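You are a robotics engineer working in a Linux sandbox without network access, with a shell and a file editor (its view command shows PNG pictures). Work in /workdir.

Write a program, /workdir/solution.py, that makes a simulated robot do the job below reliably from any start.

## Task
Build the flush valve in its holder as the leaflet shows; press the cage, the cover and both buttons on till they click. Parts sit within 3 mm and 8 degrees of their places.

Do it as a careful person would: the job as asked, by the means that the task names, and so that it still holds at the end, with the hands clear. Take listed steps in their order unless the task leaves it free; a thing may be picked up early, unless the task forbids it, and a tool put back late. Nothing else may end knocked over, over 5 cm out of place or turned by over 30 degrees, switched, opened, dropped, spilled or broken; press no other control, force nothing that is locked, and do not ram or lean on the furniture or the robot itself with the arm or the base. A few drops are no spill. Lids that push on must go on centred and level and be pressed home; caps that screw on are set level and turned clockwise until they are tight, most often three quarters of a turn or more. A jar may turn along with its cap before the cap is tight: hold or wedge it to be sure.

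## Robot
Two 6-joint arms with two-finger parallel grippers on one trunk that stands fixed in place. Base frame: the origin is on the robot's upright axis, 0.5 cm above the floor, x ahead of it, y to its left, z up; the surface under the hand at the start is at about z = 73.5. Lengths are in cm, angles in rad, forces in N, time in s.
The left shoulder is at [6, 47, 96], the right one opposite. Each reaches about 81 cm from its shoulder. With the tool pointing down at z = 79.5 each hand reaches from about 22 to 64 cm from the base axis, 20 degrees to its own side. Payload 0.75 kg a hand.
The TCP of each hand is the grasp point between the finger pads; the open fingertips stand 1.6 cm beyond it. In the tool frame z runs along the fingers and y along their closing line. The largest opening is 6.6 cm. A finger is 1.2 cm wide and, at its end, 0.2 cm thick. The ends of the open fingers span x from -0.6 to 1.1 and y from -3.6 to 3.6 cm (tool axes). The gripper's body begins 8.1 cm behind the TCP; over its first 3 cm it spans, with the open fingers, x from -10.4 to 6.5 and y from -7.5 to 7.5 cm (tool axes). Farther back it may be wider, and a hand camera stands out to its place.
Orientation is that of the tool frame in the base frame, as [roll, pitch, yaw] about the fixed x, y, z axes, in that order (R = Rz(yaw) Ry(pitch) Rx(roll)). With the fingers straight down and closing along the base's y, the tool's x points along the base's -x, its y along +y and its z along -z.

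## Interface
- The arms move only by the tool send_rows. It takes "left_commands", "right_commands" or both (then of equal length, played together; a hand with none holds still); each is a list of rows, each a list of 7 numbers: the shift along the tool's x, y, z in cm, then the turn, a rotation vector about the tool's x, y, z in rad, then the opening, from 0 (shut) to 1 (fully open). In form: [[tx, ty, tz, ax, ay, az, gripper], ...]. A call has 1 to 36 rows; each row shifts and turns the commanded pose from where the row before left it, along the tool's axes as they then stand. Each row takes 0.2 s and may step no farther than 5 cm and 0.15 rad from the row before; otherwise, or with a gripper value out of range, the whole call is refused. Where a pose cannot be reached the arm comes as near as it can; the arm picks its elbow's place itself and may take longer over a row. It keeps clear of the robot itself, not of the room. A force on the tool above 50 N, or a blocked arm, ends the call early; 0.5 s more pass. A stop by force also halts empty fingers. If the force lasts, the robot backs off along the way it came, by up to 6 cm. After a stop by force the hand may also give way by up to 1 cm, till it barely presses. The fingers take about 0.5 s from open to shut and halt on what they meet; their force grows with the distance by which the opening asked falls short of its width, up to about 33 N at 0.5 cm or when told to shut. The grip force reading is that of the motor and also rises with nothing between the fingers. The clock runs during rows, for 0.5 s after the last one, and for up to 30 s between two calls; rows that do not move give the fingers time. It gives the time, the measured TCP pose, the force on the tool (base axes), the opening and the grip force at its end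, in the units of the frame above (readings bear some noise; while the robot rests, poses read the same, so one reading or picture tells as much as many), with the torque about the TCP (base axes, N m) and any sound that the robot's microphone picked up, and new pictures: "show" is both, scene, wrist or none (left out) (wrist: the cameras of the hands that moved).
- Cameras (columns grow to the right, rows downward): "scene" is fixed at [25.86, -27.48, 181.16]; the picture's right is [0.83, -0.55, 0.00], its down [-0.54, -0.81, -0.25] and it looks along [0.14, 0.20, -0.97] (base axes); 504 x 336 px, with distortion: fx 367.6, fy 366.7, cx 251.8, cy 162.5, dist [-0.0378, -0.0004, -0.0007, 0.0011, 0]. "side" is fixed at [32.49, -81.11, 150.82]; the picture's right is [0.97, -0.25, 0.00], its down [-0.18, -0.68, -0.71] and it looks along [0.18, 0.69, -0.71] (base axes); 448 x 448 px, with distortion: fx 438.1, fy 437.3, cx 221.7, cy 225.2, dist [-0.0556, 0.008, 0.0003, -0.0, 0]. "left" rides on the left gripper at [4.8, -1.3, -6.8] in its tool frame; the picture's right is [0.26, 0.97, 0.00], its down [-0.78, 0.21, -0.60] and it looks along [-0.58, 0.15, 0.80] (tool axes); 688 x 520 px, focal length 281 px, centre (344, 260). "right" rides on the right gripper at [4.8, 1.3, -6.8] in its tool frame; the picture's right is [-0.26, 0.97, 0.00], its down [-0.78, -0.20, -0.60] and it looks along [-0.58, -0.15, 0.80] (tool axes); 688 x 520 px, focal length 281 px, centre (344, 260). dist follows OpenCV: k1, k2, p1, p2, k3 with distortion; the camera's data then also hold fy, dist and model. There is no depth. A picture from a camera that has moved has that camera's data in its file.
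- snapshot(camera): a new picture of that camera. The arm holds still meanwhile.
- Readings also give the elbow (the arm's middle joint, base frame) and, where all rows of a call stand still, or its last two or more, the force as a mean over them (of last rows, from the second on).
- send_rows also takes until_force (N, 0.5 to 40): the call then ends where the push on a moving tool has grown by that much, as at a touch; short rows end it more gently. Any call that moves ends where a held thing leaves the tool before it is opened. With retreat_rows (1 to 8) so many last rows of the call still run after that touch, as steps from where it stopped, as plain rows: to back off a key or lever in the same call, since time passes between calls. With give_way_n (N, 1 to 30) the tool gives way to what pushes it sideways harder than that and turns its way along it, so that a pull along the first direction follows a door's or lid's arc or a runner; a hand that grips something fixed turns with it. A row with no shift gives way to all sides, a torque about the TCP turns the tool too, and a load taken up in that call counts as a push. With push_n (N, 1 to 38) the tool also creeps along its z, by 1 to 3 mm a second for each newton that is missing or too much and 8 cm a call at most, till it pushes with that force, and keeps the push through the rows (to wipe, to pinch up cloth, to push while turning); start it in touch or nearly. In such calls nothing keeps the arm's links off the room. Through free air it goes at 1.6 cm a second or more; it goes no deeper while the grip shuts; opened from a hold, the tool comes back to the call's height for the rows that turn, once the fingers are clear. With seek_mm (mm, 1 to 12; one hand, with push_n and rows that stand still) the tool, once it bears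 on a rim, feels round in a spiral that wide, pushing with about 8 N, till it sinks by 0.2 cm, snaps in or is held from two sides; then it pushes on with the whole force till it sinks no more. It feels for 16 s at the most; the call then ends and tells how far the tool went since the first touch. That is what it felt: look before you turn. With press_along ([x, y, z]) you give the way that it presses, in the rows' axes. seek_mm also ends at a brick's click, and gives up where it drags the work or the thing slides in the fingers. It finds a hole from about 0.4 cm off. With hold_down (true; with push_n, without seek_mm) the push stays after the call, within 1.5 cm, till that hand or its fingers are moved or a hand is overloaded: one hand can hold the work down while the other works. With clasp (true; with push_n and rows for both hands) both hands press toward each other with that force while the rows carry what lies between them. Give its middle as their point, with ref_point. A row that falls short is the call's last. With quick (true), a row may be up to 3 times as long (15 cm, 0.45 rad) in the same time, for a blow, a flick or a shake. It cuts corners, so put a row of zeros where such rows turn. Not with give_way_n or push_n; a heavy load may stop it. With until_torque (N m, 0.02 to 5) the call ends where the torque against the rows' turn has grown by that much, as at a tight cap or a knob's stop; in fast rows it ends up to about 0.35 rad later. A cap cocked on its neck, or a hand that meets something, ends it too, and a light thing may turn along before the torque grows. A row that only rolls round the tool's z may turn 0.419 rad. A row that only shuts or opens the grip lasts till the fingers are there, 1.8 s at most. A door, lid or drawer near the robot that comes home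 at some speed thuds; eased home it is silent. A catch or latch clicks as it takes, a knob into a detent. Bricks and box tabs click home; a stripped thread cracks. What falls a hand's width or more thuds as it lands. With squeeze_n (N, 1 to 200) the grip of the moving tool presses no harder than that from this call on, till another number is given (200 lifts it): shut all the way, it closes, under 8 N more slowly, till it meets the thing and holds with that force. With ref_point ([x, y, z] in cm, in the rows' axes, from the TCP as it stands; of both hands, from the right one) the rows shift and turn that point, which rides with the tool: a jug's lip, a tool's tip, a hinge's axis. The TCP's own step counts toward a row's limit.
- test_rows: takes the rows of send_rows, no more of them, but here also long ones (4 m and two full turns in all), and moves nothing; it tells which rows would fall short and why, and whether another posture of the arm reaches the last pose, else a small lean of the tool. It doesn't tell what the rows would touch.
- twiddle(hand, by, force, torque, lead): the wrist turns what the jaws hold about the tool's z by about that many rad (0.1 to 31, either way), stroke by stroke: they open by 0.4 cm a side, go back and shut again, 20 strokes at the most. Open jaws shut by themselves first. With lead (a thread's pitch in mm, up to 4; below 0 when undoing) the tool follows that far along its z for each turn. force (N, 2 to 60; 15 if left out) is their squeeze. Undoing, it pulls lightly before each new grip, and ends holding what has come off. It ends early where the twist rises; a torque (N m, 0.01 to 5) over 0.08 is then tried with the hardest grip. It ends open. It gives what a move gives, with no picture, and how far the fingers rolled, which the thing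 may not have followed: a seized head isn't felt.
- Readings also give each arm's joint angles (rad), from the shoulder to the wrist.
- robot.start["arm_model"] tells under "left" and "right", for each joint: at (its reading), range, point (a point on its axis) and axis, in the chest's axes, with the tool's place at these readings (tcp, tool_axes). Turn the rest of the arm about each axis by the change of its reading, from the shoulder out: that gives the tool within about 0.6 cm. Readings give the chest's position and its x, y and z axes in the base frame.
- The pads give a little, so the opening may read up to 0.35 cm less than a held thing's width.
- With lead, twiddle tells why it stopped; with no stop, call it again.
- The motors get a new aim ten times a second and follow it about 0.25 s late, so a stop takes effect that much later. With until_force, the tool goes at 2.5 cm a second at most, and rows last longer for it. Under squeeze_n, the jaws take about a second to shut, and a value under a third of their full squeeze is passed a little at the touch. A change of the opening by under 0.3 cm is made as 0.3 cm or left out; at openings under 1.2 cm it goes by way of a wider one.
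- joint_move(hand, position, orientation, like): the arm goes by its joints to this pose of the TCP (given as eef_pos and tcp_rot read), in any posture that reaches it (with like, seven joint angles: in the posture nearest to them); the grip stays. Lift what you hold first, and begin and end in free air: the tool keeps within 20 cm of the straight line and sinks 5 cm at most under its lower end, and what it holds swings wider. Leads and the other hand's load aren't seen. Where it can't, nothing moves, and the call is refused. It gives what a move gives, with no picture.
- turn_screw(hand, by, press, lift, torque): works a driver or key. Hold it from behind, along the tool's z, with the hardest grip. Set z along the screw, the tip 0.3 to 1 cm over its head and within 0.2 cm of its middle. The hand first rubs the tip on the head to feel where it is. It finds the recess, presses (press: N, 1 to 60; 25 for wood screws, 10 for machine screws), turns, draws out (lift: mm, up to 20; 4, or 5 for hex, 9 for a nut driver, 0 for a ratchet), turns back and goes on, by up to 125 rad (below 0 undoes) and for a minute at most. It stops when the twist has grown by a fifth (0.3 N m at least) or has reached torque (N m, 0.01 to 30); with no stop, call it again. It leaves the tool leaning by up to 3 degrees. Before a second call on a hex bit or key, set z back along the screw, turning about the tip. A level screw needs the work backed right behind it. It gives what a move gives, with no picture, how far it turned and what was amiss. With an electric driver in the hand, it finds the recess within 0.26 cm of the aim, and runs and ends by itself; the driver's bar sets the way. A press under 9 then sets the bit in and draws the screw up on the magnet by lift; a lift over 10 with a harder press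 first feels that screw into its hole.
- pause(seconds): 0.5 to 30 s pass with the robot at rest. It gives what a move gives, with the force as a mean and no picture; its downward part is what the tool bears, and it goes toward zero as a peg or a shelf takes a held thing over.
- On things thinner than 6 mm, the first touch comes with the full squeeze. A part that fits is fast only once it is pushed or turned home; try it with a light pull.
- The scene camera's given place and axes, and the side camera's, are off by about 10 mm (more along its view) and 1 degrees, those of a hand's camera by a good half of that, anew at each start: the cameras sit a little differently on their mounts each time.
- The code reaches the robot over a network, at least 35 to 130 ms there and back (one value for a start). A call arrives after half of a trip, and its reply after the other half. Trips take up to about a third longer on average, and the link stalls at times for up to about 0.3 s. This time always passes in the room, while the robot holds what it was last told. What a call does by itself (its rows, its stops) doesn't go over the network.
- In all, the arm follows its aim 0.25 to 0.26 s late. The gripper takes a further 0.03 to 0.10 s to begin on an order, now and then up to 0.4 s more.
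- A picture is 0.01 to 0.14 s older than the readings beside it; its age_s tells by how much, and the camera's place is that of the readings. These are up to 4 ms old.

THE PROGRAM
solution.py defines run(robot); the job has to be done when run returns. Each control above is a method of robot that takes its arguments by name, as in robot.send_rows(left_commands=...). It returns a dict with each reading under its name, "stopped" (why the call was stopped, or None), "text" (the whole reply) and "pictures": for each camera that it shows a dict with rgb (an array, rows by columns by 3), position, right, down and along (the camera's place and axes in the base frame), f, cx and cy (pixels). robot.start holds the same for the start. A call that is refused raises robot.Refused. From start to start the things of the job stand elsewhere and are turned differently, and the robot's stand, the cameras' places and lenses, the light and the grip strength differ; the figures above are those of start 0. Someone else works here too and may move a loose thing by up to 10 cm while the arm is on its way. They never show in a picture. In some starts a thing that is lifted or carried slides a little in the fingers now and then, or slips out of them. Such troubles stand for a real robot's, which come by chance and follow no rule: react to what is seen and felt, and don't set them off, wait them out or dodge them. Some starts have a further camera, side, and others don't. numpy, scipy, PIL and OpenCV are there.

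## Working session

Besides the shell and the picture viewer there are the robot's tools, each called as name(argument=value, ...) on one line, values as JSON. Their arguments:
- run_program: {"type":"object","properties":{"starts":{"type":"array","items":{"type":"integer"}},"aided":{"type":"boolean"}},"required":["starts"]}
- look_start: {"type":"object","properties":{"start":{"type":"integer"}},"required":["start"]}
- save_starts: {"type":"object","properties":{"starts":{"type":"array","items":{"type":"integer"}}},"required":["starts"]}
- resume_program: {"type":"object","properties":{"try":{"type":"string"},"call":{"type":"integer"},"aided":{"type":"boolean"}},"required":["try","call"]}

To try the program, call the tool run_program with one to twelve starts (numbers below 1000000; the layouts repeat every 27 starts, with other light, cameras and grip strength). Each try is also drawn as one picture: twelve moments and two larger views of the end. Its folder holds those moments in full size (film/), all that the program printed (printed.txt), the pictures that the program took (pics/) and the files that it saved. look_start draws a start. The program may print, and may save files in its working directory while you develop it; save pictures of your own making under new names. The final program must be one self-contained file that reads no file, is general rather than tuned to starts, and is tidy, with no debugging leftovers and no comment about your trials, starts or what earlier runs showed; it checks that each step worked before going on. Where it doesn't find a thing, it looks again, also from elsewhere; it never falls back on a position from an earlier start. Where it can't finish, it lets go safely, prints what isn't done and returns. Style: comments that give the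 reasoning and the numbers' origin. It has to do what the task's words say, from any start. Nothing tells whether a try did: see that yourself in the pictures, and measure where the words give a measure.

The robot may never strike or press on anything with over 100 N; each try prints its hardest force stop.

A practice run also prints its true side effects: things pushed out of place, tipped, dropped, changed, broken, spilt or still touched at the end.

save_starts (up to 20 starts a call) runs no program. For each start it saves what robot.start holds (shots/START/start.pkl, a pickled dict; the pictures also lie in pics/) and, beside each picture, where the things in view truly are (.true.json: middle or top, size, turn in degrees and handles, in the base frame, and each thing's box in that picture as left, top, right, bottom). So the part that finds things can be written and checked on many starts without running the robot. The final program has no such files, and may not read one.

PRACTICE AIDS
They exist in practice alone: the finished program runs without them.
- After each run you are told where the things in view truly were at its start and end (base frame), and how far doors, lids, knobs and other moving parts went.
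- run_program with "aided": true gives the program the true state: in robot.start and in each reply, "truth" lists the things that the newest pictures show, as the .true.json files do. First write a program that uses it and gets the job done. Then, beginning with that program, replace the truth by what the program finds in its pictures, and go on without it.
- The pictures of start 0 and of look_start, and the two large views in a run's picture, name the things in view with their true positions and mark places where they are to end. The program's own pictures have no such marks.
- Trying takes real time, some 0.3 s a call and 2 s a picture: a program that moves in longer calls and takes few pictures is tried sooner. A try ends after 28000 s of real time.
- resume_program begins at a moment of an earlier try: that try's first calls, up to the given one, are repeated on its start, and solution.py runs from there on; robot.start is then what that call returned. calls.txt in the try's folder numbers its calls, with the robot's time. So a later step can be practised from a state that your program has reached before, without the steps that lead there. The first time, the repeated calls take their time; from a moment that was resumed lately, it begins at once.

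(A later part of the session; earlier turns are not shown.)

run_program(starts=[31,56,35,39,54,60,63,64], aided=true)

```text
start 31: the program ran to its end; ended at 583 s after 402 calls; force stops 0; side effects: none; picture: runs/018_start31/film.png
truly, at the start (base frame, cm): tank gasket middle [27.1, 19.8, 75.4], turned -39.0 degrees; valve seat middle [39.3, 16.4, 80.8], turned 123.0 degrees; valve seal middle [51.6, 43.1, 75.5], turned -26.0 degrees; lift tube middle [63.7, 21.6, 78.6], turned 36.0 degrees; green float middle [56.5, 22.4, 75.9], turned 2.0 degrees; blue float middle [33.6, 1.1, 76.3], turned 25.0 degrees; overflow pipe middle [47.9, -25.2, 81.0], turned -63.0 degrees; overflow funnel middle [54.0, -49.7, 76.3], turned 11.0 degrees; valve cage middle [55.6, -18.0, 77.5], turned -80.0 degrees; top cover middle [35.2, -9.2, 76.1], turned 25.0 degrees; big button middle [45.7, -13.3, 75.6], turned -136.0 degrees; small button middle [35.8, -19.5, 75.6], turned 151.0 degrees
truly, at the end (base frame, cm): tank gasket middle [47.4, -0.9, 78.8], turned 21.0 degrees; valve seat middle [47.3, -2.8, 82.9], turned -89.0 degrees; valve seal middle [47.3, -0.8, 81.1], turned -147.0 degrees; lift tube middle [47.3, -0.9, 84.6], turned 25.0 degrees; green float middle [56.5, 22.4, 75.9], turned 2.0 degrees; blue float middle [33.6, 1.1, 76.3], turned 25.0 degrees; overflow pipe middle [47.9, -25.2, 81.0], turned -63.0 degrees; overflow funnel middle [54.0, -49.7, 76.3], turned 11.0 degrees; valve cage middle [55.6, -18.0, 77.5], turned -80.0 degrees; top cover middle [35.2, -9.2, 76.1], turned 25.0 degrees; big button middle [45.7, -13.3, 75.6], turned -136.0 degrees; small button middle [35.8, -19.5, 75.6], turned 151.0 degrees
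seal: the left arm fell short (stopped in row 7 (left hand): the held thing left the tool; the commanded pose is now the measured one)
seal: the left arm can't reach there
seal: it has turned too far in the fingers
seal: it has turned too far in the fingers
seal: the left arm can't reach there
seal: the left arm can't reach there
seal: it has turned too far in the fingers
seal: the right arm can't reach there
The valve is built.
402 sim 582.50 real 1042.97 pictures 153

start 56: the program ran to its end; ended at 299 s after 196 calls; force stops 0; side effects: none; picture: runs/018_start56/film.png
truly, at the start (base frame, cm): tank gasket middle [31.3, -4.9, 74.1], turned 113.0 degrees; valve seat middle [34.1, 13.8, 79.3], turned -169.0 degrees; valve seal middle [57.3, -4.7, 74.2], turned -164.0 degrees; lift tube middle [44.3, 4.8, 77.2], turned 63.0 degrees; green float middle [39.0, -10.7, 74.6], turned 158.0 degrees; blue float middle [55.4, 5.5, 75.0], turned -127.0 degrees; overflow pipe middle [48.6, -30.4, 79.5], turned -84.0 degrees; overflow funnel middle [55.1, -27.7, 75.0], turned 38.0 degrees; valve cage middle [58.0, -39.7, 76.1], turned 156.0 degrees; top cover middle [52.8, -17.7, 74.8], turned 104.0 degrees; big button middle [65.2, -48.2, 74.3], turned 107.0 degrees; small button middle [34.4, -35.0, 74.3], turned 62.0 degrees
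truly, at the end (base frame, cm): tank gasket middle [49.0, -4.4, 77.4], turned 42.0 degrees; valve seat middle [48.9, -6.2, 81.4], turned -93.0 degrees; valve seal middle [49.0, -4.4, 79.4], turned -142.0 degrees; lift tube middle [49.0, -4.3, 82.9], turned -51.0 degrees; green float middle [39.0, -10.7, 74.6], turned 158.0 degrees; blue float middle [55.4, 5.5, 75.0], turned -127.0 degrees; overflow pipe middle [48.6, -30.4, 79.5], turned -84.0 degrees; overflow funnel middle [55.1, -27.7, 75.0], turned 38.0 degrees; valve cage middle [58.0, -39.7, 76.1], turned 156.0 degrees; top cover middle [52.8, -17.7, 74.8], turned 104.0 degrees; big button middle [65.2, -48.2, 74.3], turned 107.0 degrees; small button middle [34.4, -35.0, 74.3], turned 62.0 degrees
gasket: it isn't between the fingers
The valve is built.
196 sim 299.20 real 417.67 pictures 89

start 35: the program ran to its end; ended at 292 s after 200 calls; force stops 0; side effects: none; picture: runs/018_start35/film.png
truly, at the start (base frame, cm): tank gasket middle [30.6, -2.2, 75.1], turned 46.0 degrees; valve seat middle [42.3, 3.5, 80.2], turned -93.0 degrees; valve seal middle [43.5, 29.1, 75.2], turned 126.0 degrees; lift tube middle [50.1, 26.2, 78.1], turned 167.0 degrees; green float middle [56.9, 20.2, 75.6], turned 12.0 degrees; blue float middle [70.4, 34.0, 76.0], turned 29.0 degrees; overflow pipe middle [46.6, -27.9, 80.4], turned -117.0 degrees; overflow funnel middle [63.8, -5.2, 76.0], turned 139.0 degrees; valve cage middle [58.2, -16.0, 77.1], turned 125.0 degrees; top cover middle [63.5, -38.7, 75.7], turned -73.0 degrees; big button middle [43.4, -15.0, 75.3], turned 46.0 degrees; small button middle [39.2, -8.0, 75.3], turned -40.0 degrees
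truly, at the end (base frame, cm): tank gasket middle [49.8, 1.5, 78.3], turned -28.0 degrees; valve seat middle [49.9, -0.4, 82.2], turned -86.0 degrees; valve seal middle [49.8, 1.4, 80.3], turned 4.0 degrees; lift tube middle [49.8, 1.5, 83.6], turned -173.0 degrees; green float middle [56.9, 20.2, 75.6], turned 12.0 degrees; blue float middle [70.4, 34.0, 76.0], turned 29.0 degrees; overflow pipe middle [46.6, -27.9, 80.4], turned -117.0 degrees; overflow funnel middle [63.8, -5.2, 76.0], turned 139.0 degrees; valve cage middle [58.2, -16.0, 77.1], turned 125.0 degrees; top cover middle [63.5, -38.7, 75.7], turned -73.0 degrees; big button middle [43.4, -15.0, 75.3], turned 46.0 degrees; small button middle [39.2, -8.0, 75.3], turned -40.0 degrees
The valve is built.
200 sim 291.40 real 452.35 pictures 87

start 39: the program ran to its end; ended at 248 s after 180 calls; force stops 0; side effects: none; picture: runs/018_start39/film.png
truly, at the start (base frame, cm): tank gasket middle [34.8, 34.9, 73.7], turned -27.0 degrees; valve seat middle [44.6, 16.0, 78.8], turned 11.0 degrees; valve seal middle [64.7, 8.8, 73.8], turned -128.0 degrees; lift tube middle [51.5, 39.7, 76.7], turned -165.0 degrees; green float middle [43.6, -0.4, 74.2], turned 5.0 degrees; blue float middle [48.5, 24.6, 74.6], turned 101.0 degrees; overflow pipe middle [62.2, -13.9, 78.9], turned -104.0 degrees; overflow funnel middle [37.7, -15.0, 74.6], turned -109.0 degrees; valve cage middle [34.1, 6.4, 75.7], turned 59.0 degrees; top cover middle [51.2, -20.5, 74.3], turned -46.0 degrees; big button middle [54.3, -31.7, 73.9], turned -11.0 degrees; small button middle [60.2, -31.1, 73.9], turned 73.0 degrees
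truly, at the end (base frame, cm): tank gasket middle [51.0, 8.3, 76.9], turned 48.0 degrees; valve seat middle [51.1, 6.4, 80.8], turned -86.0 degrees; valve seal middle [51.0, 8.2, 78.9], turned -175.0 degrees; lift tube middle [51.0, 8.2, 82.2], turned 108.0 degrees; green float middle [43.6, -0.4, 74.2], turned 5.0 degrees; blue float middle [48.5, 24.6, 74.6], turned 101.0 degrees; overflow pipe middle [62.2, -13.9, 78.9], turned -104.0 degrees; overflow funnel middle [37.7, -15.0, 74.6], turned -109.0 degrees; valve cage middle [34.1, 6.4, 75.7], turned 59.0 degrees; top cover middle [51.2, -20.5, 74.3], turned -46.0 degrees; big button middle [54.3, -31.7, 73.9], turned -11.0 degrees; small button middle [60.2, -31.1, 73.9], turned 73.0 degrees
The valve is built.
180 sim 248.30 real 370.30 pictures 86

start 54: the program ran to its end; ended at 252 s after 150 calls; force stops 0; side effects: none; picture: runs/018_start54/film.png
truly, at the start (base frame, cm): tank gasket middle [37.9, 27.3, 74.0], turned -77.0 degrees; valve seat middle [33.5, -11.0, 79.5], turned -29.0 degrees; valve seal middle [21.2, 15.6, 74.1], turned -152.0 degrees; lift tube middle [48.9, 18.6, 77.3], turned -138.0 degrees; green float middle [43.7, 4.5, 74.5], turned -172.0 degrees; blue float middle [61.9, 26.2, 74.9], turned -7.0 degrees; overflow pipe middle [66.4, -23.4, 79.7], turned -99.0 degrees; overflow funnel middle [39.3, -47.0, 74.9], turned 74.0 degrees; valve cage middle [49.4, -49.3, 76.1], turned -70.0 degrees; top cover middle [45.5, -27.5, 74.7], turned -150.0 degrees; big button middle [46.3, -39.5, 74.2], turned -172.0 degrees; small button middle [40.7, -20.0, 74.2], turned 1.0 degrees
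truly, at the end (base frame, cm): tank gasket middle [49.3, -7.6, 77.5], turned -10.0 degrees; valve seat middle [47.7, -10.2, 82.6], turned -77.0 degrees; valve seal middle [21.2, 15.6, 74.1], turned -152.0 degrees; lift tube middle [48.9, 18.6, 77.3], turned -138.0 degrees; green float middle [43.7, 4.5, 74.5], turned -172.0 degrees; blue float middle [61.9, 26.2, 74.9], turned -7.0 degrees; overflow pipe middle [66.4, -23.4, 79.7], turned -99.0 degrees; overflow funnel middle [39.3, -47.0, 74.9], turned 74.0 degrees; valve cage middle [49.4, -49.3, 76.1], turned -70.0 degrees; top cover middle [45.5, -27.5, 74.7], turned -150.0 degrees; big button middle [46.3, -39.5, 74.2], turned -172.0 degrees; small button middle [40.7, -20.0, 74.2], turned 1.0 degrees
seat: the right arm fell short (stopped in row 5 (right hand): the held thing left the tool; the commanded pose is now the measured one)
seat: it is nowhere to be seen
Not fitted: seat, seal, tube
150 sim 252.40 real 308.38 pictures 84

start 60: the program ran to its end; ended at 260 s after 186 calls; force stops 0; side effects: none; picture: runs/018_start60/film.png
truly, at the start (base frame, cm): tank gasket middle [52.1, 10.6, 74.3], turned -83.0 degrees; valve seat middle [42.9, 29.8, 79.5], turned -5.0 degrees; valve seal middle [59.5, 33.1, 74.4], turned 74.0 degrees; lift tube middle [41.7, 1.2, 77.4], turned 75.0 degrees; green float middle [58.2, -21.7, 74.8], turned -49.0 degrees; blue float middle [66.6, 30.4, 75.2], turned 135.0 degrees; overflow pipe middle [47.4, -34.6, 79.7], turned -87.0 degrees; overflow funnel middle [32.8, -22.4, 75.2], turned 50.0 degrees; valve cage middle [64.0, -33.1, 76.3], turned 144.0 degrees; top cover middle [27.1, -31.5, 75.0], turned 96.0 degrees; big button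 middle [45.4, -44.2, 74.5], turned -164.0 degrees; small button middle [38.9, -16.4, 74.5], turned -166.0 degrees
truly, at the end (base frame, cm): tank gasket middle [49.9, -4.3, 77.6], turned -60.0 degrees; valve seat middle [49.7, -6.2, 81.6], turned -94.0 degrees; valve seal middle [49.9, -4.4, 79.6], turned 102.0 degrees; lift tube middle [49.9, -4.3, 83.1], turned 100.0 degrees; green float middle [58.2, -21.7, 74.8], turned -49.0 degrees; blue float middle [66.6, 30.4, 75.2], turned 135.0 degrees; overflow pipe middle [47.4, -34.6, 79.7], turned -87.0 degrees; overflow funnel middle [32.8, -22.4, 75.2], turned 50.0 degrees; valve cage middle [64.0, -33.1, 76.3], turned 144.0 degrees; top cover middle [27.1, -31.5, 75.0], turned 96.0 degrees; big button middle [45.4, -44.2, 74.5], turned -164.0 degrees; small button middle [38.9, -16.4, 74.5], turned -166.0 degrees
The valve is built.
186 sim 260.30 real 368.27 pictures 86

start 63: the program ran to its end; ended at 301 s after 203 calls; force stops 0; side effects: none; picture: runs/018_start63/film.png
truly, at the start (base frame, cm): tank gasket middle [33.7, 2.5, 73.5], turned -141.0 degrees; valve seat middle [39.9, 18.3, 78.7], turned 88.0 degrees; valve seal middle [61.4, 11.0, 73.6], turned -33.0 degrees; lift tube middle [54.1, 32.5, 76.6], turned -2.0 degrees; green float middle [64.7, 41.3, 74.0], turned -57.0 degrees; blue float middle [63.2, 25.0, 74.4], turned 10.0 degrees; overflow pipe middle [51.6, -22.9, 78.9], turned -92.0 degrees; overflow funnel middle [27.2, -12.1, 74.4], turned 110.0 degrees; valve cage middle [53.0, -14.3, 75.5], turned 35.0 degrees; top cover middle [45.0, -14.3, 74.1], turned -83.0 degrees; big button middle [43.6, 7.6, 73.7], turned -15.0 degrees; small button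 middle [62.5, -11.2, 73.7], turned -115.0 degrees
truly, at the end (base frame, cm): tank gasket middle [52.9, 3.5, 76.8], turned 148.0 degrees; valve seat middle [53.0, 1.6, 80.9], turned -89.0 degrees; valve seal middle [52.9, 3.5, 78.8], turned -31.0 degrees; lift tube middle [53.0, 3.5, 82.4], turned -158.0 degrees; green float middle [64.7, 41.3, 74.0], turned -57.0 degrees; blue float middle [63.2, 25.0, 74.4], turned 10.0 degrees; overflow pipe middle [51.6, -22.9, 78.9], turned -92.0 degrees; overflow funnel middle [27.2, -12.1, 74.4], turned 110.0 degrees; valve cage middle [53.0, -14.3, 75.5], turned 35.0 degrees; top cover middle [45.0, -14.3, 74.1], turned -83.0 degrees; big button middle [43.6, 7.6, 73.7], turned -15.0 degrees; small button middle [62.5, -11.2, 73.7], turned -115.0 degrees
The valve is built.
203 sim 300.70 real 451.34 pictures 90

start 64: the program ran to its end; ended at 244 s after 174 calls; force stops 0; side effects: none; picture: runs/018_start64/film.png
truly, at the start (base frame, cm): tank gasket middle [53.1, 17.9, 74.8], turned -178.0 degrees; valve seat middle [34.2, 15.4, 80.3], turned -152.0 degrees; valve seal middle [63.0, 36.0, 74.9], turned -24.0 degrees; lift tube middle [49.6, 28.6, 78.1], turned 56.0 degrees; green float middle [36.1, 5.4, 75.3], turned 43.0 degrees; blue float middle [40.4, 26.9, 75.7], turned 168.0 degrees; overflow pipe middle [45.0, -24.7, 80.5], turned -119.0 degrees; overflow funnel middle [58.9, 0.7, 75.7], turned -168.0 degrees; valve cage middle [62.6, -12.7, 76.9], turned 158.0 degrees; top cover middle [53.3, -27.4, 75.4], turned -90.0 degrees; big button middle [47.8, -12.9, 75.0], turned -34.0 degrees; small button middle [53.9, -13.7, 75.0], turned -74.0 degrees
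truly, at the end (base frame, cm): tank gasket middle [47.8, 1.7, 78.3], turned 116.0 degrees; valve seat middle [47.9, -0.4, 82.5], turned -86.0 degrees; valve seal middle [47.7, 1.7, 80.4], turned -96.0 degrees; lift tube middle [47.8, 1.6, 84.1], turned -91.0 degrees; green float middle [36.1, 5.4, 75.3], turned 43.0 degrees; blue float middle [40.4, 26.9, 75.7], turned 168.0 degrees; overflow pipe middle [45.0, -24.7, 80.5], turned -119.0 degrees; overflow funnel middle [58.9, 0.7, 75.7], turned -168.0 degrees; valve cage middle [62.6, -12.7, 76.9], turned 158.0 degrees; top cover middle [53.3, -27.4, 75.4], turned -90.0 degrees; big button middle [47.8, -12.9, 75.0], turned -34.0 degrees; small button middle [53.9, -13.7, 75.0], turned -74.0 degrees
The valve is built.
174 sim 244.40 real 342.69 pictures 86
```

```bash
cd /workdir && ls && wc -l src/*.py && ls runs | tail -20
```

```text
bak
dev
pics
runs
shots
solution.py
src
start0
   113 src/a_math.py
   163 src/b_shape.py
   202 src/c_view.py
   107 src/d_robot.py
   133 src/e_parts.py
   135 src/f_world.py
   301 src/g_sight.py
   241 src/h_plan.py
   215 src/i_arm.py
    73 src/j_scout.py
   175 src/k_fit.py
   244 src/l_job.py
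  2102 total
016_start40
016_start9
017_start3
017_start31
017_start34
017_start35
017_start38
017_start39
017_start40
017_start55
017_start56
017_start59
018_start31
018_start35
018_start39
018_start54
018_start56
018_start60
018_start63
018_start64
```

```bash
cd /workdir && cat src/a_math.py src/b_shape.py src/c_view.py src/d_robot.py
```

```text
import collections
import contextlib
import functools
import itertools

import cv2
import numpy as np
from scipy.spatial import ConvexHull
from scipy.spatial.transform import Rotation

# ---------------------------------------------------------------------------
# Frames. A pose is a 4 x 4 matrix; lengths are in cm and angles in rad.
# Most helpers also take stacks of their arguments.
# ---------------------------------------------------------------------------
DEG = np.pi / 180
UP = np.array([0.0, 0.0, 1.0])


def rot(axis, angle):
    i, j = (axis + 1) % 3, (axis + 2) % 3
    R = np.zeros(np.shape(angle) + (3, 3))
    R[..., axis, axis] = 1
    R[..., i, i] = R[..., j, j] = np.cos(angle)
    R[..., j, i] = np.sin(angle)
    R[..., i, j] = -R[..., j, i]
    return R


rot_x, rot_y, rot_z = (functools.partial(rot, axis) for axis in range(3))


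def turn(rotvec):
    return cv2.Rodrigues(np.array(rotvec, float))[0]


def rotvec_of(R):
    return Rotation.from_matrix(R).as_rotvec()


def swing(a, b):
    """The shortest turn that takes direction a to direction b."""
    axis = np.cross(a, b) + (1e-9, 0, 0)
    return turn(unit(axis) * np.arctan2(np.linalg.norm(axis), np.dot(a, b)))


def frame(p=(0, 0, 0), R=np.eye(3)):
    T = np.zeros(np.broadcast_shapes(np.shape(p)[:-1], np.shape(R)[:-2]) + (4, 4))
    T[..., :3, :3], T[..., :3, 3], T[..., 3, 3] = R, p, 1
    return T


def inverse(T):
    R = T[..., :3, :3].swapaxes(-1, -2)
    return frame(-(R @ T[..., :3, 3:])[..., 0], R)


def apply(T, points):
    return np.asarray(points, float) @ T[:3, :3].T + T[:3, 3]


def about(point, R):
    """The motion that turns by R round a point."""
    return frame(point - R @ point, R)


def nudge(six):
    """The small motion given by a shift and a rotation vector."""
    return frame(six[:3], turn(six[3:6]))


def offset(A, B):
    """Shift and rotation vector from pose A to pose B, in A's axes."""
    D = inverse(A) @ B
    return np.r_[D[:3, 3], rotvec_of(D[:3, :3])]


def adjoint(T):
    """Rewrites a nudge of the frame T as a nudge of the frame that T is given in."""
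    A = np.zeros((6, 6))
    A[:3, :3] = A[3:, 3:] = T[:3, :3]
    x, y, z = T[:3, 3]
    A[:3, 3:] = np.array([[0, -z, y], [z, 0, -x], [-y, x, 0]]) @ T[:3, :3]
    return A


def spread(shift, angle):
    """The covariance of a nudge, from standard deviations (one, or one for each axis)."""
    return np.diag(np.r_[np.ones(3) * shift, np.ones(3) * angle] ** 2)


def raised(T, height):
    return frame(np.multiply.outer(height, UP)) @ T


def length(v):
    return np.linalg.norm(v, axis=-1)


def unit(v):
    return v / (length(v)[..., None] + 1e-15)


def wrap(a, period=2 * np.pi):
    return (a + period / 2) % period - period / 2


def yaw_of(T):
    return np.arctan2(T[1, 0], T[0, 0])


def tilt_of(T):
    return np.arccos(np.clip(T[..., 2, 2], -1, 1))
def note(*a): print(*[np.round(x, 2) if isinstance(x, (float, np.floating, np.ndarray)) else x for x in a])  #DEV
from a_math import *  #DEV


# ---------------------------------------------------------------------------
# Solids: turned profiles and blocks, with their edges and a ray test.
# ---------------------------------------------------------------------------
BLOCK_FACES = [(0, 3, 2, 1), (4, 5, 6, 7), (0, 1, 5, 4), (1, 2, 6, 5), (2, 3, 7, 6), (3, 0, 4, 7)]
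BLOCK_EDGES = [(*sorted(set(f) & set(g)), i, j)
               for (i, f), (j, g) in itertools.combinations(enumerate(BLOCK_FACES), 2)
               if set(f) & set(g)]


def block(xs, ys, zs, top_xs=None, top_ys=None, yaw=0.0):
    """The eight corners of a box whose top may differ from its foot."""
    corners = [(x[i], y[j], z) for x, y, z in ((xs, ys, zs[0]), (top_xs or xs, top_ys or ys, zs[1]))
               for i, j in ((0, 0), (1, 0), (1, 1), (0, 1))]
    return np.array(corners) @ rot_z(yaw).T


def ring(inner, outer, bottom, top, chamfer=0.0):
    """The profile of a tube; a chamfer breaks all four of its edges."""
    if not chamfer:
        return [(inner, bottom), (outer, bottom), (outer, top), (inner, top)]
    c = chamfer
    return [(inner + c, bottom), (outer - c, bottom), (outer, bottom + c), (outer, top - c),
            (outer - c, top), (inner + c, top), (inner, top - c), (inner, bottom + c)]


class Shape:
    """A union of turned profiles and convex blocks.

    A profile is (x of its upright axis, corners (r, z) counter-clockwise).
    """

    def __init__(self, colour, profiles=(), blocks=(), spacing=0.25, shiny=False):
        self.colour = np.log(np.array(colour, float))
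        self.shiny = shiny
        self.spacing = spacing
        creases, walls, segments, planes = [], [], [], []
        for x0, corners in profiles:
            a = np.array(corners, float)
            b = np.roll(a, -1, 0)
            normal = unit(np.c_[b[:, 1] - a[:, 1], a[:, 0] - b[:, 0]])
            for k, (r, z) in enumerate(a):
                if r > 0 or b[k, 0] > 0:
                    segments.append((x0, r, z, *b[k], *normal[k]))
                    count = int(abs(b[k, 1] - z) / spacing + 0.37)
                    walls += [(x0, *(a[k] + (b[k] - a[k]) * (i + 0.5) / count), *normal[k])
                              for i in range(count)]
                if r > 0:
                    count = max(12, int(2 * np.pi * r / spacing))
                    angle = (np.arange(count) + 0.5 * k) * 2 * np.pi / count
                    out = np.c_[np.cos(angle), np.sin(angle), 0 * angle]
                    creases.append(np.stack(
                        [out * r + (x0, 0, z), np.cross(UP, out)]
                        + [out * n[0] + UP * n[1] for n in (normal[k - 1], normal[k])], 1))
        for v in blocks:
            normal = unit(np.array([np.cross(v[c] - v[a], v[d] - v[b]) for a, b, c, d in BLOCK_FACES]))
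            middle = v[np.array(BLOCK_FACES)].mean(1)
            normal *= np.sign(np.sum(normal * (middle - v.mean(0)), 1))[:, None]
            planes.append(np.c_[normal, np.sum(normal * middle, 1)])
            for a, b, i, j in BLOCK_EDGES:
                count = int(length(v[b] - v[a]) / spacing + 0.37)
                rows = np.tile([v[a], unit(v[b] - v[a]), normal[i], normal[j]], (count, 1, 1))
                rows[:, 0] += np.outer((np.arange(count) + 0.5) / max(count, 1), v[b] - v[a])
                creases.append(rows)
        # Each crease sample holds its point, its direction and both faces' normals.
        self.creases = np.concatenate(creases)
        self.walls = np.array(walls).reshape(-1, 5)
        self.segments = np.array(segments).reshape(-1, 7)
        self.planes = np.array(planes).reshape(-1, 6, 4)
        self.corners = np.array(blocks).reshape(-1, 3)
        self.points = self.creases[:, 0]
        self.middle = (self.points.min(0) + self.points.max(0)) / 2
        self.radius = length(self.points - self.middle).max() + spacing
        self.height = self.points[:, 2].max()

    def skin(self):
        """Points about 7 mm apart on the edges and turned walls, for keeping clear of the solid."""
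        x0, r, z = self.walls.T[:3, :, None]
        angle = np.arange(24) * 15 * DEG
        walls = np.stack([x0 + r * np.cos(angle), r * np.sin(angle), z + 0 * angle], -1)
        points = np.r_[self.points, walls.reshape(-1, 3)]
        points = points[np.argsort(-length(points - self.middle))]
        return points[np.unique(np.round(points / 0.7), axis=0, return_index=True)[1]]

    def distance(self, poses, points):
        """For each pose of this solid's blocks, the least distance of the points (below 0: inside).

        The farthest face plane of a block stands for the distance, which errs on the safe side.
        """
        points = np.c_[points, np.ones(len(points))].T.astype(np.float32)
        planes = self.planes.transpose(1, 0, 2).reshape(-1, 4) * (1, 1, 1, -1)
        return np.array([(moved @ points).reshape(6, -1).max(0).min(initial=99)
                         for moved in (planes @ inverse(poses)).astype(np.float32)])

    def edges(self, eye):
        """Points, directions and outward normals of creases and outlines, and which face the eye."""
        point, along, n1, n2 = self.creases.transpose(1, 0, 2)
        front1, front2 = (np.sum(n * (eye - point), 1) > 0 for n in (n1, n2))
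        found = [(point, along, n1 * front1[:, None] + n2 * front2[:, None], front1 | front2)]
        # A turned wall's outline lies where its normal is square to the line of sight.
        x0, r, z, nr, nz = self.walls.T
        cosine = (r - nz / nr * (eye[2] - z)) / (np.hypot(eye[0] - x0, eye[1]) + 1e-9)
        for side in (-1, 1):
            angle = np.arctan2(eye[1], eye[0] - x0) + side * np.arccos(np.clip(cosine, -1, 1))
            c, s = np.cos(angle), np.sin(angle)
            found.append((np.c_[x0 + r * c, r * s, z], np.c_[-nz * c, -nz * s, nr],
                          np.c_[nr * c, nr * s, nz], (np.abs(cosine) < 0.98) & (nr > 0)))
        return [np.concatenate(column) for column in zip(*found)]

    def cast(self, eye, rays):
        """How far along each ray (in its own lengths) it meets the solid, and the normal there."""
        reach, normal = np.full(len(rays), np.inf), np.zeros((len(rays), 3))
        to_middle = self.middle - eye
        near = np.flatnonzero(to_middle @ to_middle - np.maximum(unit(rays) @ to_middle, 0) ** 2
                              < self.radius ** 2)
        for cast, faces in ((self._cast_turned, self.segments), (self._cast_blocks, self.planes)):
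            if len(near) and len(faces):
                with np.errstate(divide="ignore", invalid="ignore"):
                    t, n = cast(eye, rays[near])
                closer = t < reach[near]
                reach[near[closer]], normal[near[closer]] = t[closer], n[closer]
        return reach, normal

    def _cast_turned(self, eye, rays):
        dx, dy, dz = np.ascontiguousarray(rays.T)
        flat = dx * dx + dy * dy
        best, which = np.full(len(rays), np.inf), np.zeros(len(rays), int)
        for k, (x0, r0, z0, r1, z1, nr, nz) in enumerate(self.segments):
            ex, ey, ez = eye[0] - x0, eye[1], eye[2]
            b, c = ex * dx + ey * dy, ex * ex + ey * ey
            if abs(nr) < 1e-6:
                if nz * (ez - z0) <= 0:
                    continue
                t = (z0 - ez) / dz
                square = (flat * t + 2 * b) * t + c
                within = (square - r0 * r0) * (square - r1 * r1) <= 0
            else:
                slope = (r1 - r0) / (z1 - z0)
                r_eye = r0 + slope * (ez - z0)
                a, b = flat - (slope * dz) ** 2, b - r_eye * slope * dz
                # Of the cone's two roots, the one where the ray enters the material.
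                t = (-b - np.sign(nr) * np.sqrt(b * b - a * (c - r_eye * r_eye))) / a
                z = ez + t * dz
                within = (z - z0) * (z - z1) <= 0
            hit = within & (t > 0) & (t < best)
            best[hit], which[hit] = t[hit], k
        x0, nr, nz = self.segments[which][:, [0, 5, 6]].T
        out = unit(np.c_[eye[0] - x0 + best * dx, eye[1] + best * dy])
        return best, np.c_[out * nr[:, None], nz]

    def _cast_blocks(self, eye, rays):
        best, normal = np.full(len(rays), np.inf), np.zeros((len(rays), 3))
        for planes in self.planes:
            slope = planes[:, :3] @ rays.T
            t = (planes[:, 3] - planes[:, :3] @ eye)[:, None] / slope
            entries = np.where(slope < 0, t, -np.inf)
            entry = entries.max(0)
            hit = (entry > 0) & (entry < np.where(slope >= 0, t, np.inf).min(0)) & (entry < best)
            best[hit], normal[hit] = entry[hit], planes[entries[:, hit].argmax(0), :3]
        return best, normal
from b_shape import *  #DEV


# ---------------------------------------------------------------------------
# Pictures, and the edges that a solid should show in them.
# ---------------------------------------------------------------------------
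# Brightness and two colour differences, from red, green and blue.
OPPONENT = np.array([[1 / 3, 1 / 3, 1 / 3], [0.5, -0.5, 0.0], [0.29, 0.29, -0.58]], np.float32)
# The kind of colour that lies behind an outline; only the sense of the step to it is used.
BACKDROP = (120, 102, 86)


class Picture:
    """One picture with its lens and its gradients."""

    def __init__(self, data):
        self.rgb = np.ascontiguousarray(data["rgb"])
        self.f, self.centre = data["f"], np.array([data["cx"], data["cy"]])
        if "dist" in data:
            lens = np.array([[self.f, 0, data["cx"]], [0, data["fy"], data["cy"]], [0, 0, 1]])
            ideal = lens.copy()
            ideal[1, 1] = self.f
            self.rgb = cv2.undistort(self.rgb, lens, np.array(data["dist"], float), None, ideal)
        self.size = np.array(self.rgb.shape[1::-1])
        self.given = frame(data["position"], Rotation.from_matrix(
            np.array([data["right"], data["down"], data["along"]]).T).as_matrix())
        image = cv2.GaussianBlur(self.rgb.astype(np.float32) @ OPPONENT.T, (0, 0), 0.7)
        self.gradients = [cv2.Scharr(image, -1, *axis, scale=1 / 32) for axis in ((1, 0), (0, 1))]
        # Most of a picture is plain, so the median gradient measures its grain.
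        self.grain = 0.5 + 2.5 * float(np.median(np.abs(self.gradients[0][::3, ::3, 0])))

    def project(self, points):
        return points[..., :2] / np.maximum(points[..., 2:], 1e-3) * self.f + self.centre

    def rays(self, pixels):
        return np.c_[(pixels - self.centre) / self.f, np.ones(len(pixels))]

    def holds(self, pixels, border=3):
        return np.all((pixels > border) & (pixels < self.size - 1 - border), axis=-1)

    def strength(self, edges, pixels):
        """How strongly each expected edge shows at each of its trial pixels (edges x trials x 2)."""
        pixels = pixels.astype(np.float32)
        normal = edges.normal.astype(np.float32)
        step = sum(cv2.remap(g, pixels, None, cv2.INTER_LINEAR) * normal[:, k, None, None]
                   for k, g in enumerate(self.gradients))
        signed = np.einsum("ijk,ik->ij", step, edges.contrast)
        return np.maximum(signed, -signed * edges.either_way[:, None])


def first_hit(solids, rays):
    """Casts rays from a camera at solids (shape, pose in the camera, scale)."""
    reach, which = np.full(len(rays), np.inf), np.full(len(rays), -1)
    normal = np.zeros((len(rays), 3))
    for k, (shape, T, scale) in enumerate(solids):
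        t, n = shape.cast(inverse(T)[:3, 3] / scale, rays @ T[:3, :3] / scale)
        closer = t < reach
        reach[closer], which[closer], normal[closer] = t[closer], k, n[closer] @ T[:3, :3].T
    return reach, which, normal


class Edges:
    """The edge samples of one solid that a camera can see, with the contrast to expect."""

    def __init__(self, picture, solid, solids, up, most=400):
        shape, T, scale = solid
        local, along, out, keep = shape.edges(inverse(T)[:3, 3] / scale)
        point = apply(T, local * scale)
        keep &= (point[:, 2] > 1.5) & picture.holds(picture.project(point))
        index = np.flatnonzero(keep)
        index = index[np.linspace(0, len(index) - 1, min(len(index), 2 * most)).astype(int)]
        # A sample lifted 0.2 mm off its edge is in view if nothing lies before it.
        lifted = apply(T, (local[index] + 0.02 * out[index]) * scale)
        index = index[first_hit(solids, lifted)[0] > 0.998]
        point = point[index]
        pixel = picture.project(point)
        run = (picture.project(point + 0.01 * along[index] @ T[:3, :3].T) - pixel) / 0.01
        normal = unit(run)[:, ::-1] * (1, -1)
        # The faces 1.5 px to either side tell the colour step. Light comes from above:
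        # upright walls are about 0.4 darker in log brightness than level faces.
        colours = np.array([s[0].colour for s in solids] + [np.log(BACKDROP)])
        shiny = np.array([s[0].shiny for s in solids] + [False])
        reach, which, face = (a.reshape(2, len(index), *a.shape[1:]) for a in first_hit(
            solids, picture.rays(np.r_[pixel + 1.5 * normal, pixel - 1.5 * normal])))
        shade = np.where(which < 0, 0, 0.4 * (face @ up - 1))
        colour = (colours[which] + shade[..., None]) @ OPPONENT.T
        step = colour[0] - colour[1]
        tinted = length(step[:, 1:]) > 0.3
        either_way = ~tinted & ((np.abs(step[:, 0]) < 0.3) | shiny[which].any(0))
        step[:, 0] = np.where(either_way, np.copysign(0.4, step[:, 0]), step[:, 0] * np.where(tinted, 0.4, 1))
        # Creases inside one smooth face (where two pieces of the model meet) don't show.
        with np.errstate(invalid="ignore"):
            seen = ((which[0] != which[1]) | (np.sum(face[0] * face[1], 1) < 0.9)
                    | (np.abs(reach[0] - reach[1]) > 0.5) | shape.shiny)
        self.index, self.local, self.pixel = index[seen], local[index[seen]], pixel[seen]
        self.normal = normal[seen]
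        self.contrast = unit(step[seen]).astype(np.float32)
        self.either_way = either_way[seen].astype(np.float32)
        # Samples closer together than 3 px see the same pixels and share their say.
        self.weight = np.minimum(1, length(run[seen]) * shape.spacing / 3)

    def match(self, picture, pixel, span):
        """For each sample, the way along its normal to the likeliest edge, and how clear that is."""
        steps = np.arange(-int(span) - 2, int(span) + 3)
        strength = picture.strength(self, pixel[:, None] + steps[:, None] * self.normal[:, None])
        before, here, after = strength[:, :-2], strength[:, 1:-1], strength[:, 2:]
        peak = (here >= before) & (here > after) & (here > 0)
        way = steps[1:-1] + np.where(peak, (after - before) / (2 * (2 * here - before - after) + 1e-9), 0)
        merit = np.where(peak, np.sqrt(np.abs(here)), 0) * np.exp(-(way / span) ** 2)
        best = np.arange(len(pixel)), merit.argmax(1)
        return way[best], peak[best] * here[best] ** 2 / (here[best] ** 2 + picture.grain ** 2)

    def shift_scores(self, picture, span, stride=1.5):
        """The share of the edges found when all are shifted alike, over a square of shifts."""
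        steps = np.arange(-int(span / stride), int(span / stride) + 1) * stride
        shifts = np.stack(np.meshgrid(steps, steps), -1).reshape(-1, 2)
        strength = np.maximum(picture.strength(self, self.pixel[:, None] + shifts), 0)
        score = self.weight @ (strength / (strength + 2 * picture.grain)) / self.weight.sum()
        return shifts, score


def pixel_motion(picture, T, local):
    """How the pixels of a solid's points move with a nudge of its pose (points x 2 x 6)."""
    point = apply(T, local)
    lens = np.zeros((len(point), 2, 3))
    lens[:, 0, 0] = lens[:, 1, 1] = 1
    lens[:, :, 2] = -point[:, :2] / point[:, 2:]
    shift = (lens * (picture.f / point[:, 2, None, None])) @ T[:3, :3]
    return np.concatenate([shift, np.cross(local[:, None], shift)], 2)


class Fit:
    """Lays a solid's edges on those in a picture.

    The seven unknowns are a nudge of its pose and a change of its scale; prior is their
    covariance. amount tells how much edge is in view, support which share of it was found.
    """

    def __init__(self, picture, solid, others, up, prior, step=np.zeros(7)):
        self.picture, self.solid, self.others, self.up = picture, solid, others, up
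        self.step, self.support, self.surprise = step, 0.0, 0.0
        if not self._trace():
            return
        # Shadows and blur shift an outline by some 0.3 px, and fatten or thin it
        # by as much, which looks like a change of scale.
        shift = 0.3 * length(solid[1][:3, 3]) / picture.f
        self.slack = np.diag(np.r_[[shift] * 3, [0.3 * DEG] * 3, 0.002 + 0.3 / self.edges.pixel.std(0).sum()] ** 2)
        prior = prior + self.slack
        stiffness = np.linalg.inv(prior)
        span = self._shift(prior)
        rounds = 4 + int(3 * np.log(span / 2))
        for k, span in enumerate(np.maximum(span * 0.72 ** np.arange(rounds), 2)):
            if k % 3 == 1 and not self._trace():
                return
            pixel, motion = self._pixels()
            way, clear = self.edges.match(picture, pixel, span)
            J = np.einsum("ij,ijk->ik", self.edges.normal, motion)
            # A match is trusted to a third of the span that was searched, strays less.
            weight = clear * self.edges.weight / ((span / 3) ** 2 + way ** 2)
            self.information = J.T @ (J * weight[:, None])
            self.step = self.step + np.linalg.solve(self.information + stiffness,
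                                                    J.T @ (weight * way) - stiffness @ self.step)
        say = self.edges.weight * (1 - 0.5 * self.edges.either_way)
        self.support = say @ (np.sqrt(clear) * np.exp(-(way / 1.3) ** 2)) / say.sum()
        self.pull = stiffness @ self.step
        self.surprise = np.sqrt(self.step @ self.pull)

    @property
    def placed(self):
        shape, T, scale = self.solid
        return shape, T @ nudge(self.step), scale + self.step[6]

    @property
    def merit(self):
        return self.support - 0.004 * self.surprise ** 2

    def _trace(self):
        self.edges = Edges(self.picture, self.placed, [self.placed] + self.others, self.up)
        self.amount = self.edges.weight.sum()
        return self.amount > 12

    def _pixels(self):
        _, T, scale = self.placed
        local = self.edges.local
        motion = pixel_motion(self.picture, T, local * scale)
        return (self.picture.project(apply(T, local * scale)),
                np.concatenate([motion, motion[..., :3] @ local[..., None]], 2))

    def _shift(self, prior):
        """Slides the whole outline to where it fits best; gives the span that is left to search."""
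        motion = self._pixels()[1]
        mean = motion.mean(0)
        doubt = mean @ prior @ mean.T + np.eye(2)
        span = min(3 * np.sqrt(doubt.diagonal().max()), 45)
        if span > 4:
            shifts, score = self.edges.shift_scores(self.picture, span)
            score -= 0.005 * np.sum(shifts @ np.linalg.inv(doubt) * shifts, 1)
            gain = prior @ mean.T @ np.linalg.inv(doubt)
            self.step = self.step + gain @ shifts[score.argmax()]
            prior = prior - gain @ mean @ prior
        J = np.einsum("ij,ijk->ik", self.edges.normal, motion)
        return np.clip(2.5 * np.sqrt(np.mean(np.sum(J @ prior * J, 1))), 2.5, 50)
from c_view import *  #DEV


# ---------------------------------------------------------------------------
# The robot's build: link lengths and joint ranges as in its arm model, the
# hand as in its description and as its own camera shows it.
# ---------------------------------------------------------------------------
SHOULDER = {"left": frame((6, 47, 96)), "right": frame((6, -47, 96))}
UPPER_ARM, CRANK = np.hypot(5.955, 30), np.arctan2(5.955, 30)
FOREARM, HAND = 30.0, 19.97
JOINT_AXES = (2, 1, 1, 2, 1, 2)
# The elbow stays 20 degrees short of straight and the wrist 12 degrees, since
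# a straight joint would let the arm choose another posture than the planned one.
LOWEST = np.array([-2.0, -1.7, CRANK + 20 * DEG, -2.95, 12 * DEG, -2.95])
HIGHEST = np.array([2.0, 1.2, 2.9, 2.95, 2.1, 2.95])
# A motor's aim may lie beyond these, up to the joint's true end.
AIM_RANGE = (-3.04, -1.8, CRANK + 4 * DEG, -3.04, 2 * DEG, -3.04), (3.04, 1.218, 3.1, 3.04, 2.19, 3.04)
WIDEST = 6.6
# The shoulders stand on a deck. The robot keeps its hands off this x and z of the
# deck's front edge, and this far from the shoulders' upright axes (found with test_rows).
DECK, COLUMN = (17.6, 83.2), 9.0
# The middle of the last square centimetre of a finger's pad, in the tool frame.
PAD = np.array([0.34, 0.0, 1.1])
DOWN = np.diag([-1.0, 1.0, -1.0])
BLACK = (25, 25, 25)
LINK = Shape(BLACK, blocks=[block((-3.5, 3.5), (-4, 4), (-3, 32))], spacing=1.5)


def joint_frames(q):
    """The frame after each of the six joints, from the shoulder; the last one is the tool's."""
    q = np.moveaxis(q, -1, 0)
    steps = [(0, rot_z(q[0])), (0, rot_y(q[1] + CRANK)), (UPPER_ARM, rot_y(q[2] - CRANK)),
             (FOREARM, rot_z(q[3])), (0, rot_y(q[4])), (HAND, rot_z(q[5]))]
    return list(itertools.accumulate((frame(reach * UP, R) for reach, R in steps), np.matmul))


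def tool_at(q):
    return joint_frames(q)[-1]


def joints_for(T):
    """The joint angles, elbow up, for a tool pose given from the shoulder."""
    wrist = T[..., :3, 3] - HAND * T[..., :3, 2]
    span = length(wrist)
    waist, pitch = np.arctan2(wrist[..., 1], wrist[..., 0]), np.arccos(wrist[..., 2] / span)
    upper, fore = (pitch + side * np.arccos(np.clip((a * a + span ** 2 - b * b) / (2 * a * span), -1, 1))
                   for side, a, b in ((-1, UPPER_ARM, FOREARM), (1, FOREARM, UPPER_ARM)))
    R = rot_y(-fore) @ rot_z(-waist) @ T[..., :3, :3]
    return np.stack([waist, upper - CRANK, fore - upper + CRANK, np.arctan2(R[..., 1, 2], R[..., 0, 2]),
                     tilt_of(R), np.arctan2(R[..., 2, 1], -R[..., 2, 0])], -1)


def levers(q):
    """The lever that the tool's weight has on each joint, signed like the rise it makes."""
    frames = joint_frames(q)
    return np.stack([np.cross(F[..., :3, axis], (frames[-1] - F)[..., :3, 3])[..., 2]
                     for F, axis in zip(frames, JOINT_AXES)], -1)


def jacobian(q):
    """The nudge of the tool, in its own axes, for a turn of each joint."""
    frames = joint_frames(q)
    back = inverse(frames[-1])
    return np.array([adjoint(back @ F)[:, 3 + axis] for F, axis in zip(frames, JOINT_AXES)]).T


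def strain(q):
    """How awkward a posture is: 0 when easy, about 1 for each joint at a limit, infinite beyond."""
    room = np.minimum(q - LOWEST, HIGHEST - q) / (np.array([10, 5, 25, 90, 25, 50]) * DEG)
    return np.where(room.min(-1) < 0, np.inf, np.sum(np.maximum(1 - room, 0) ** 2, -1))


def body_room(poses, shape):
    """How far a solid stays from the deck and the shoulders, for poses in the base frame."""
    room = np.full(len(poses), 9.0)
    near = (poses[:, 0, :3] @ shape.corners.T).min(1) + poses[:, 0, 3] < DECK[0] + 4
    x, y, z = (poses[near, :3, :3] @ shape.skin.T + poses[near, :3, 3:]).transpose(1, 0, 2)
    axis = SHOULDER["left"][:2, 3]
    room[near] = np.minimum(np.maximum(x - DECK[0], z - DECK[1]),
                            np.hypot(x - axis[0], np.abs(y) - axis[1]) - COLUMN).min(1)
    return room


def leaning(azimuth, tilt):
    """The tool's axes with a level closing line, the fingers tilted from straight down to an azimuth.

    With a positive tilt the hand's camera is underneath.
    """
    return rot_z(azimuth) @ rot_y(-tilt) @ DOWN


@functools.lru_cache(maxsize=None)
def _hand_shapes(gap):
    finger = block((-1.75, 1.694), (0.435, 2.126), (-2.8, 1.6), (-0.159, 0.836), (0, 0.166))
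    knuckle = block((-2.8, 2.6), (0.7, 3.1), (-8.1, -2.5), (-1.8, 1.8), (0.35, 2.6))
    fingers, knuckles = ([(b + (0, gap / 2, 0)) * (1, side, 1) for side in (1, -1)] for b in (finger, knuckle))
    rest = knuckles + [block((-3.5, 3.5), (-7.5, 7.5), (-11.5, -8.1)),    # rail
                       block((-3.5, 3.5), (-4, 4), (-22, -11.5)),         # motors
                       block((-11.1, -3.5), (-2.3, 2.3), (-14, -9.3))]    # bracket
    camera = block((3.3, 6.5), (-3, 3), (-9.5, -6.3))
    return (Shape(BLACK, blocks=fingers, spacing=0.12), Shape(BLACK, blocks=rest, spacing=1.5),
            Shape(BLACK, blocks=fingers + rest + [camera], spacing=0.8))


def hand_shapes(gap):
    """The fingers, what else hides things from the hand's camera, and the whole hand."""
    return _hand_shapes(round(float(gap), 2))
```

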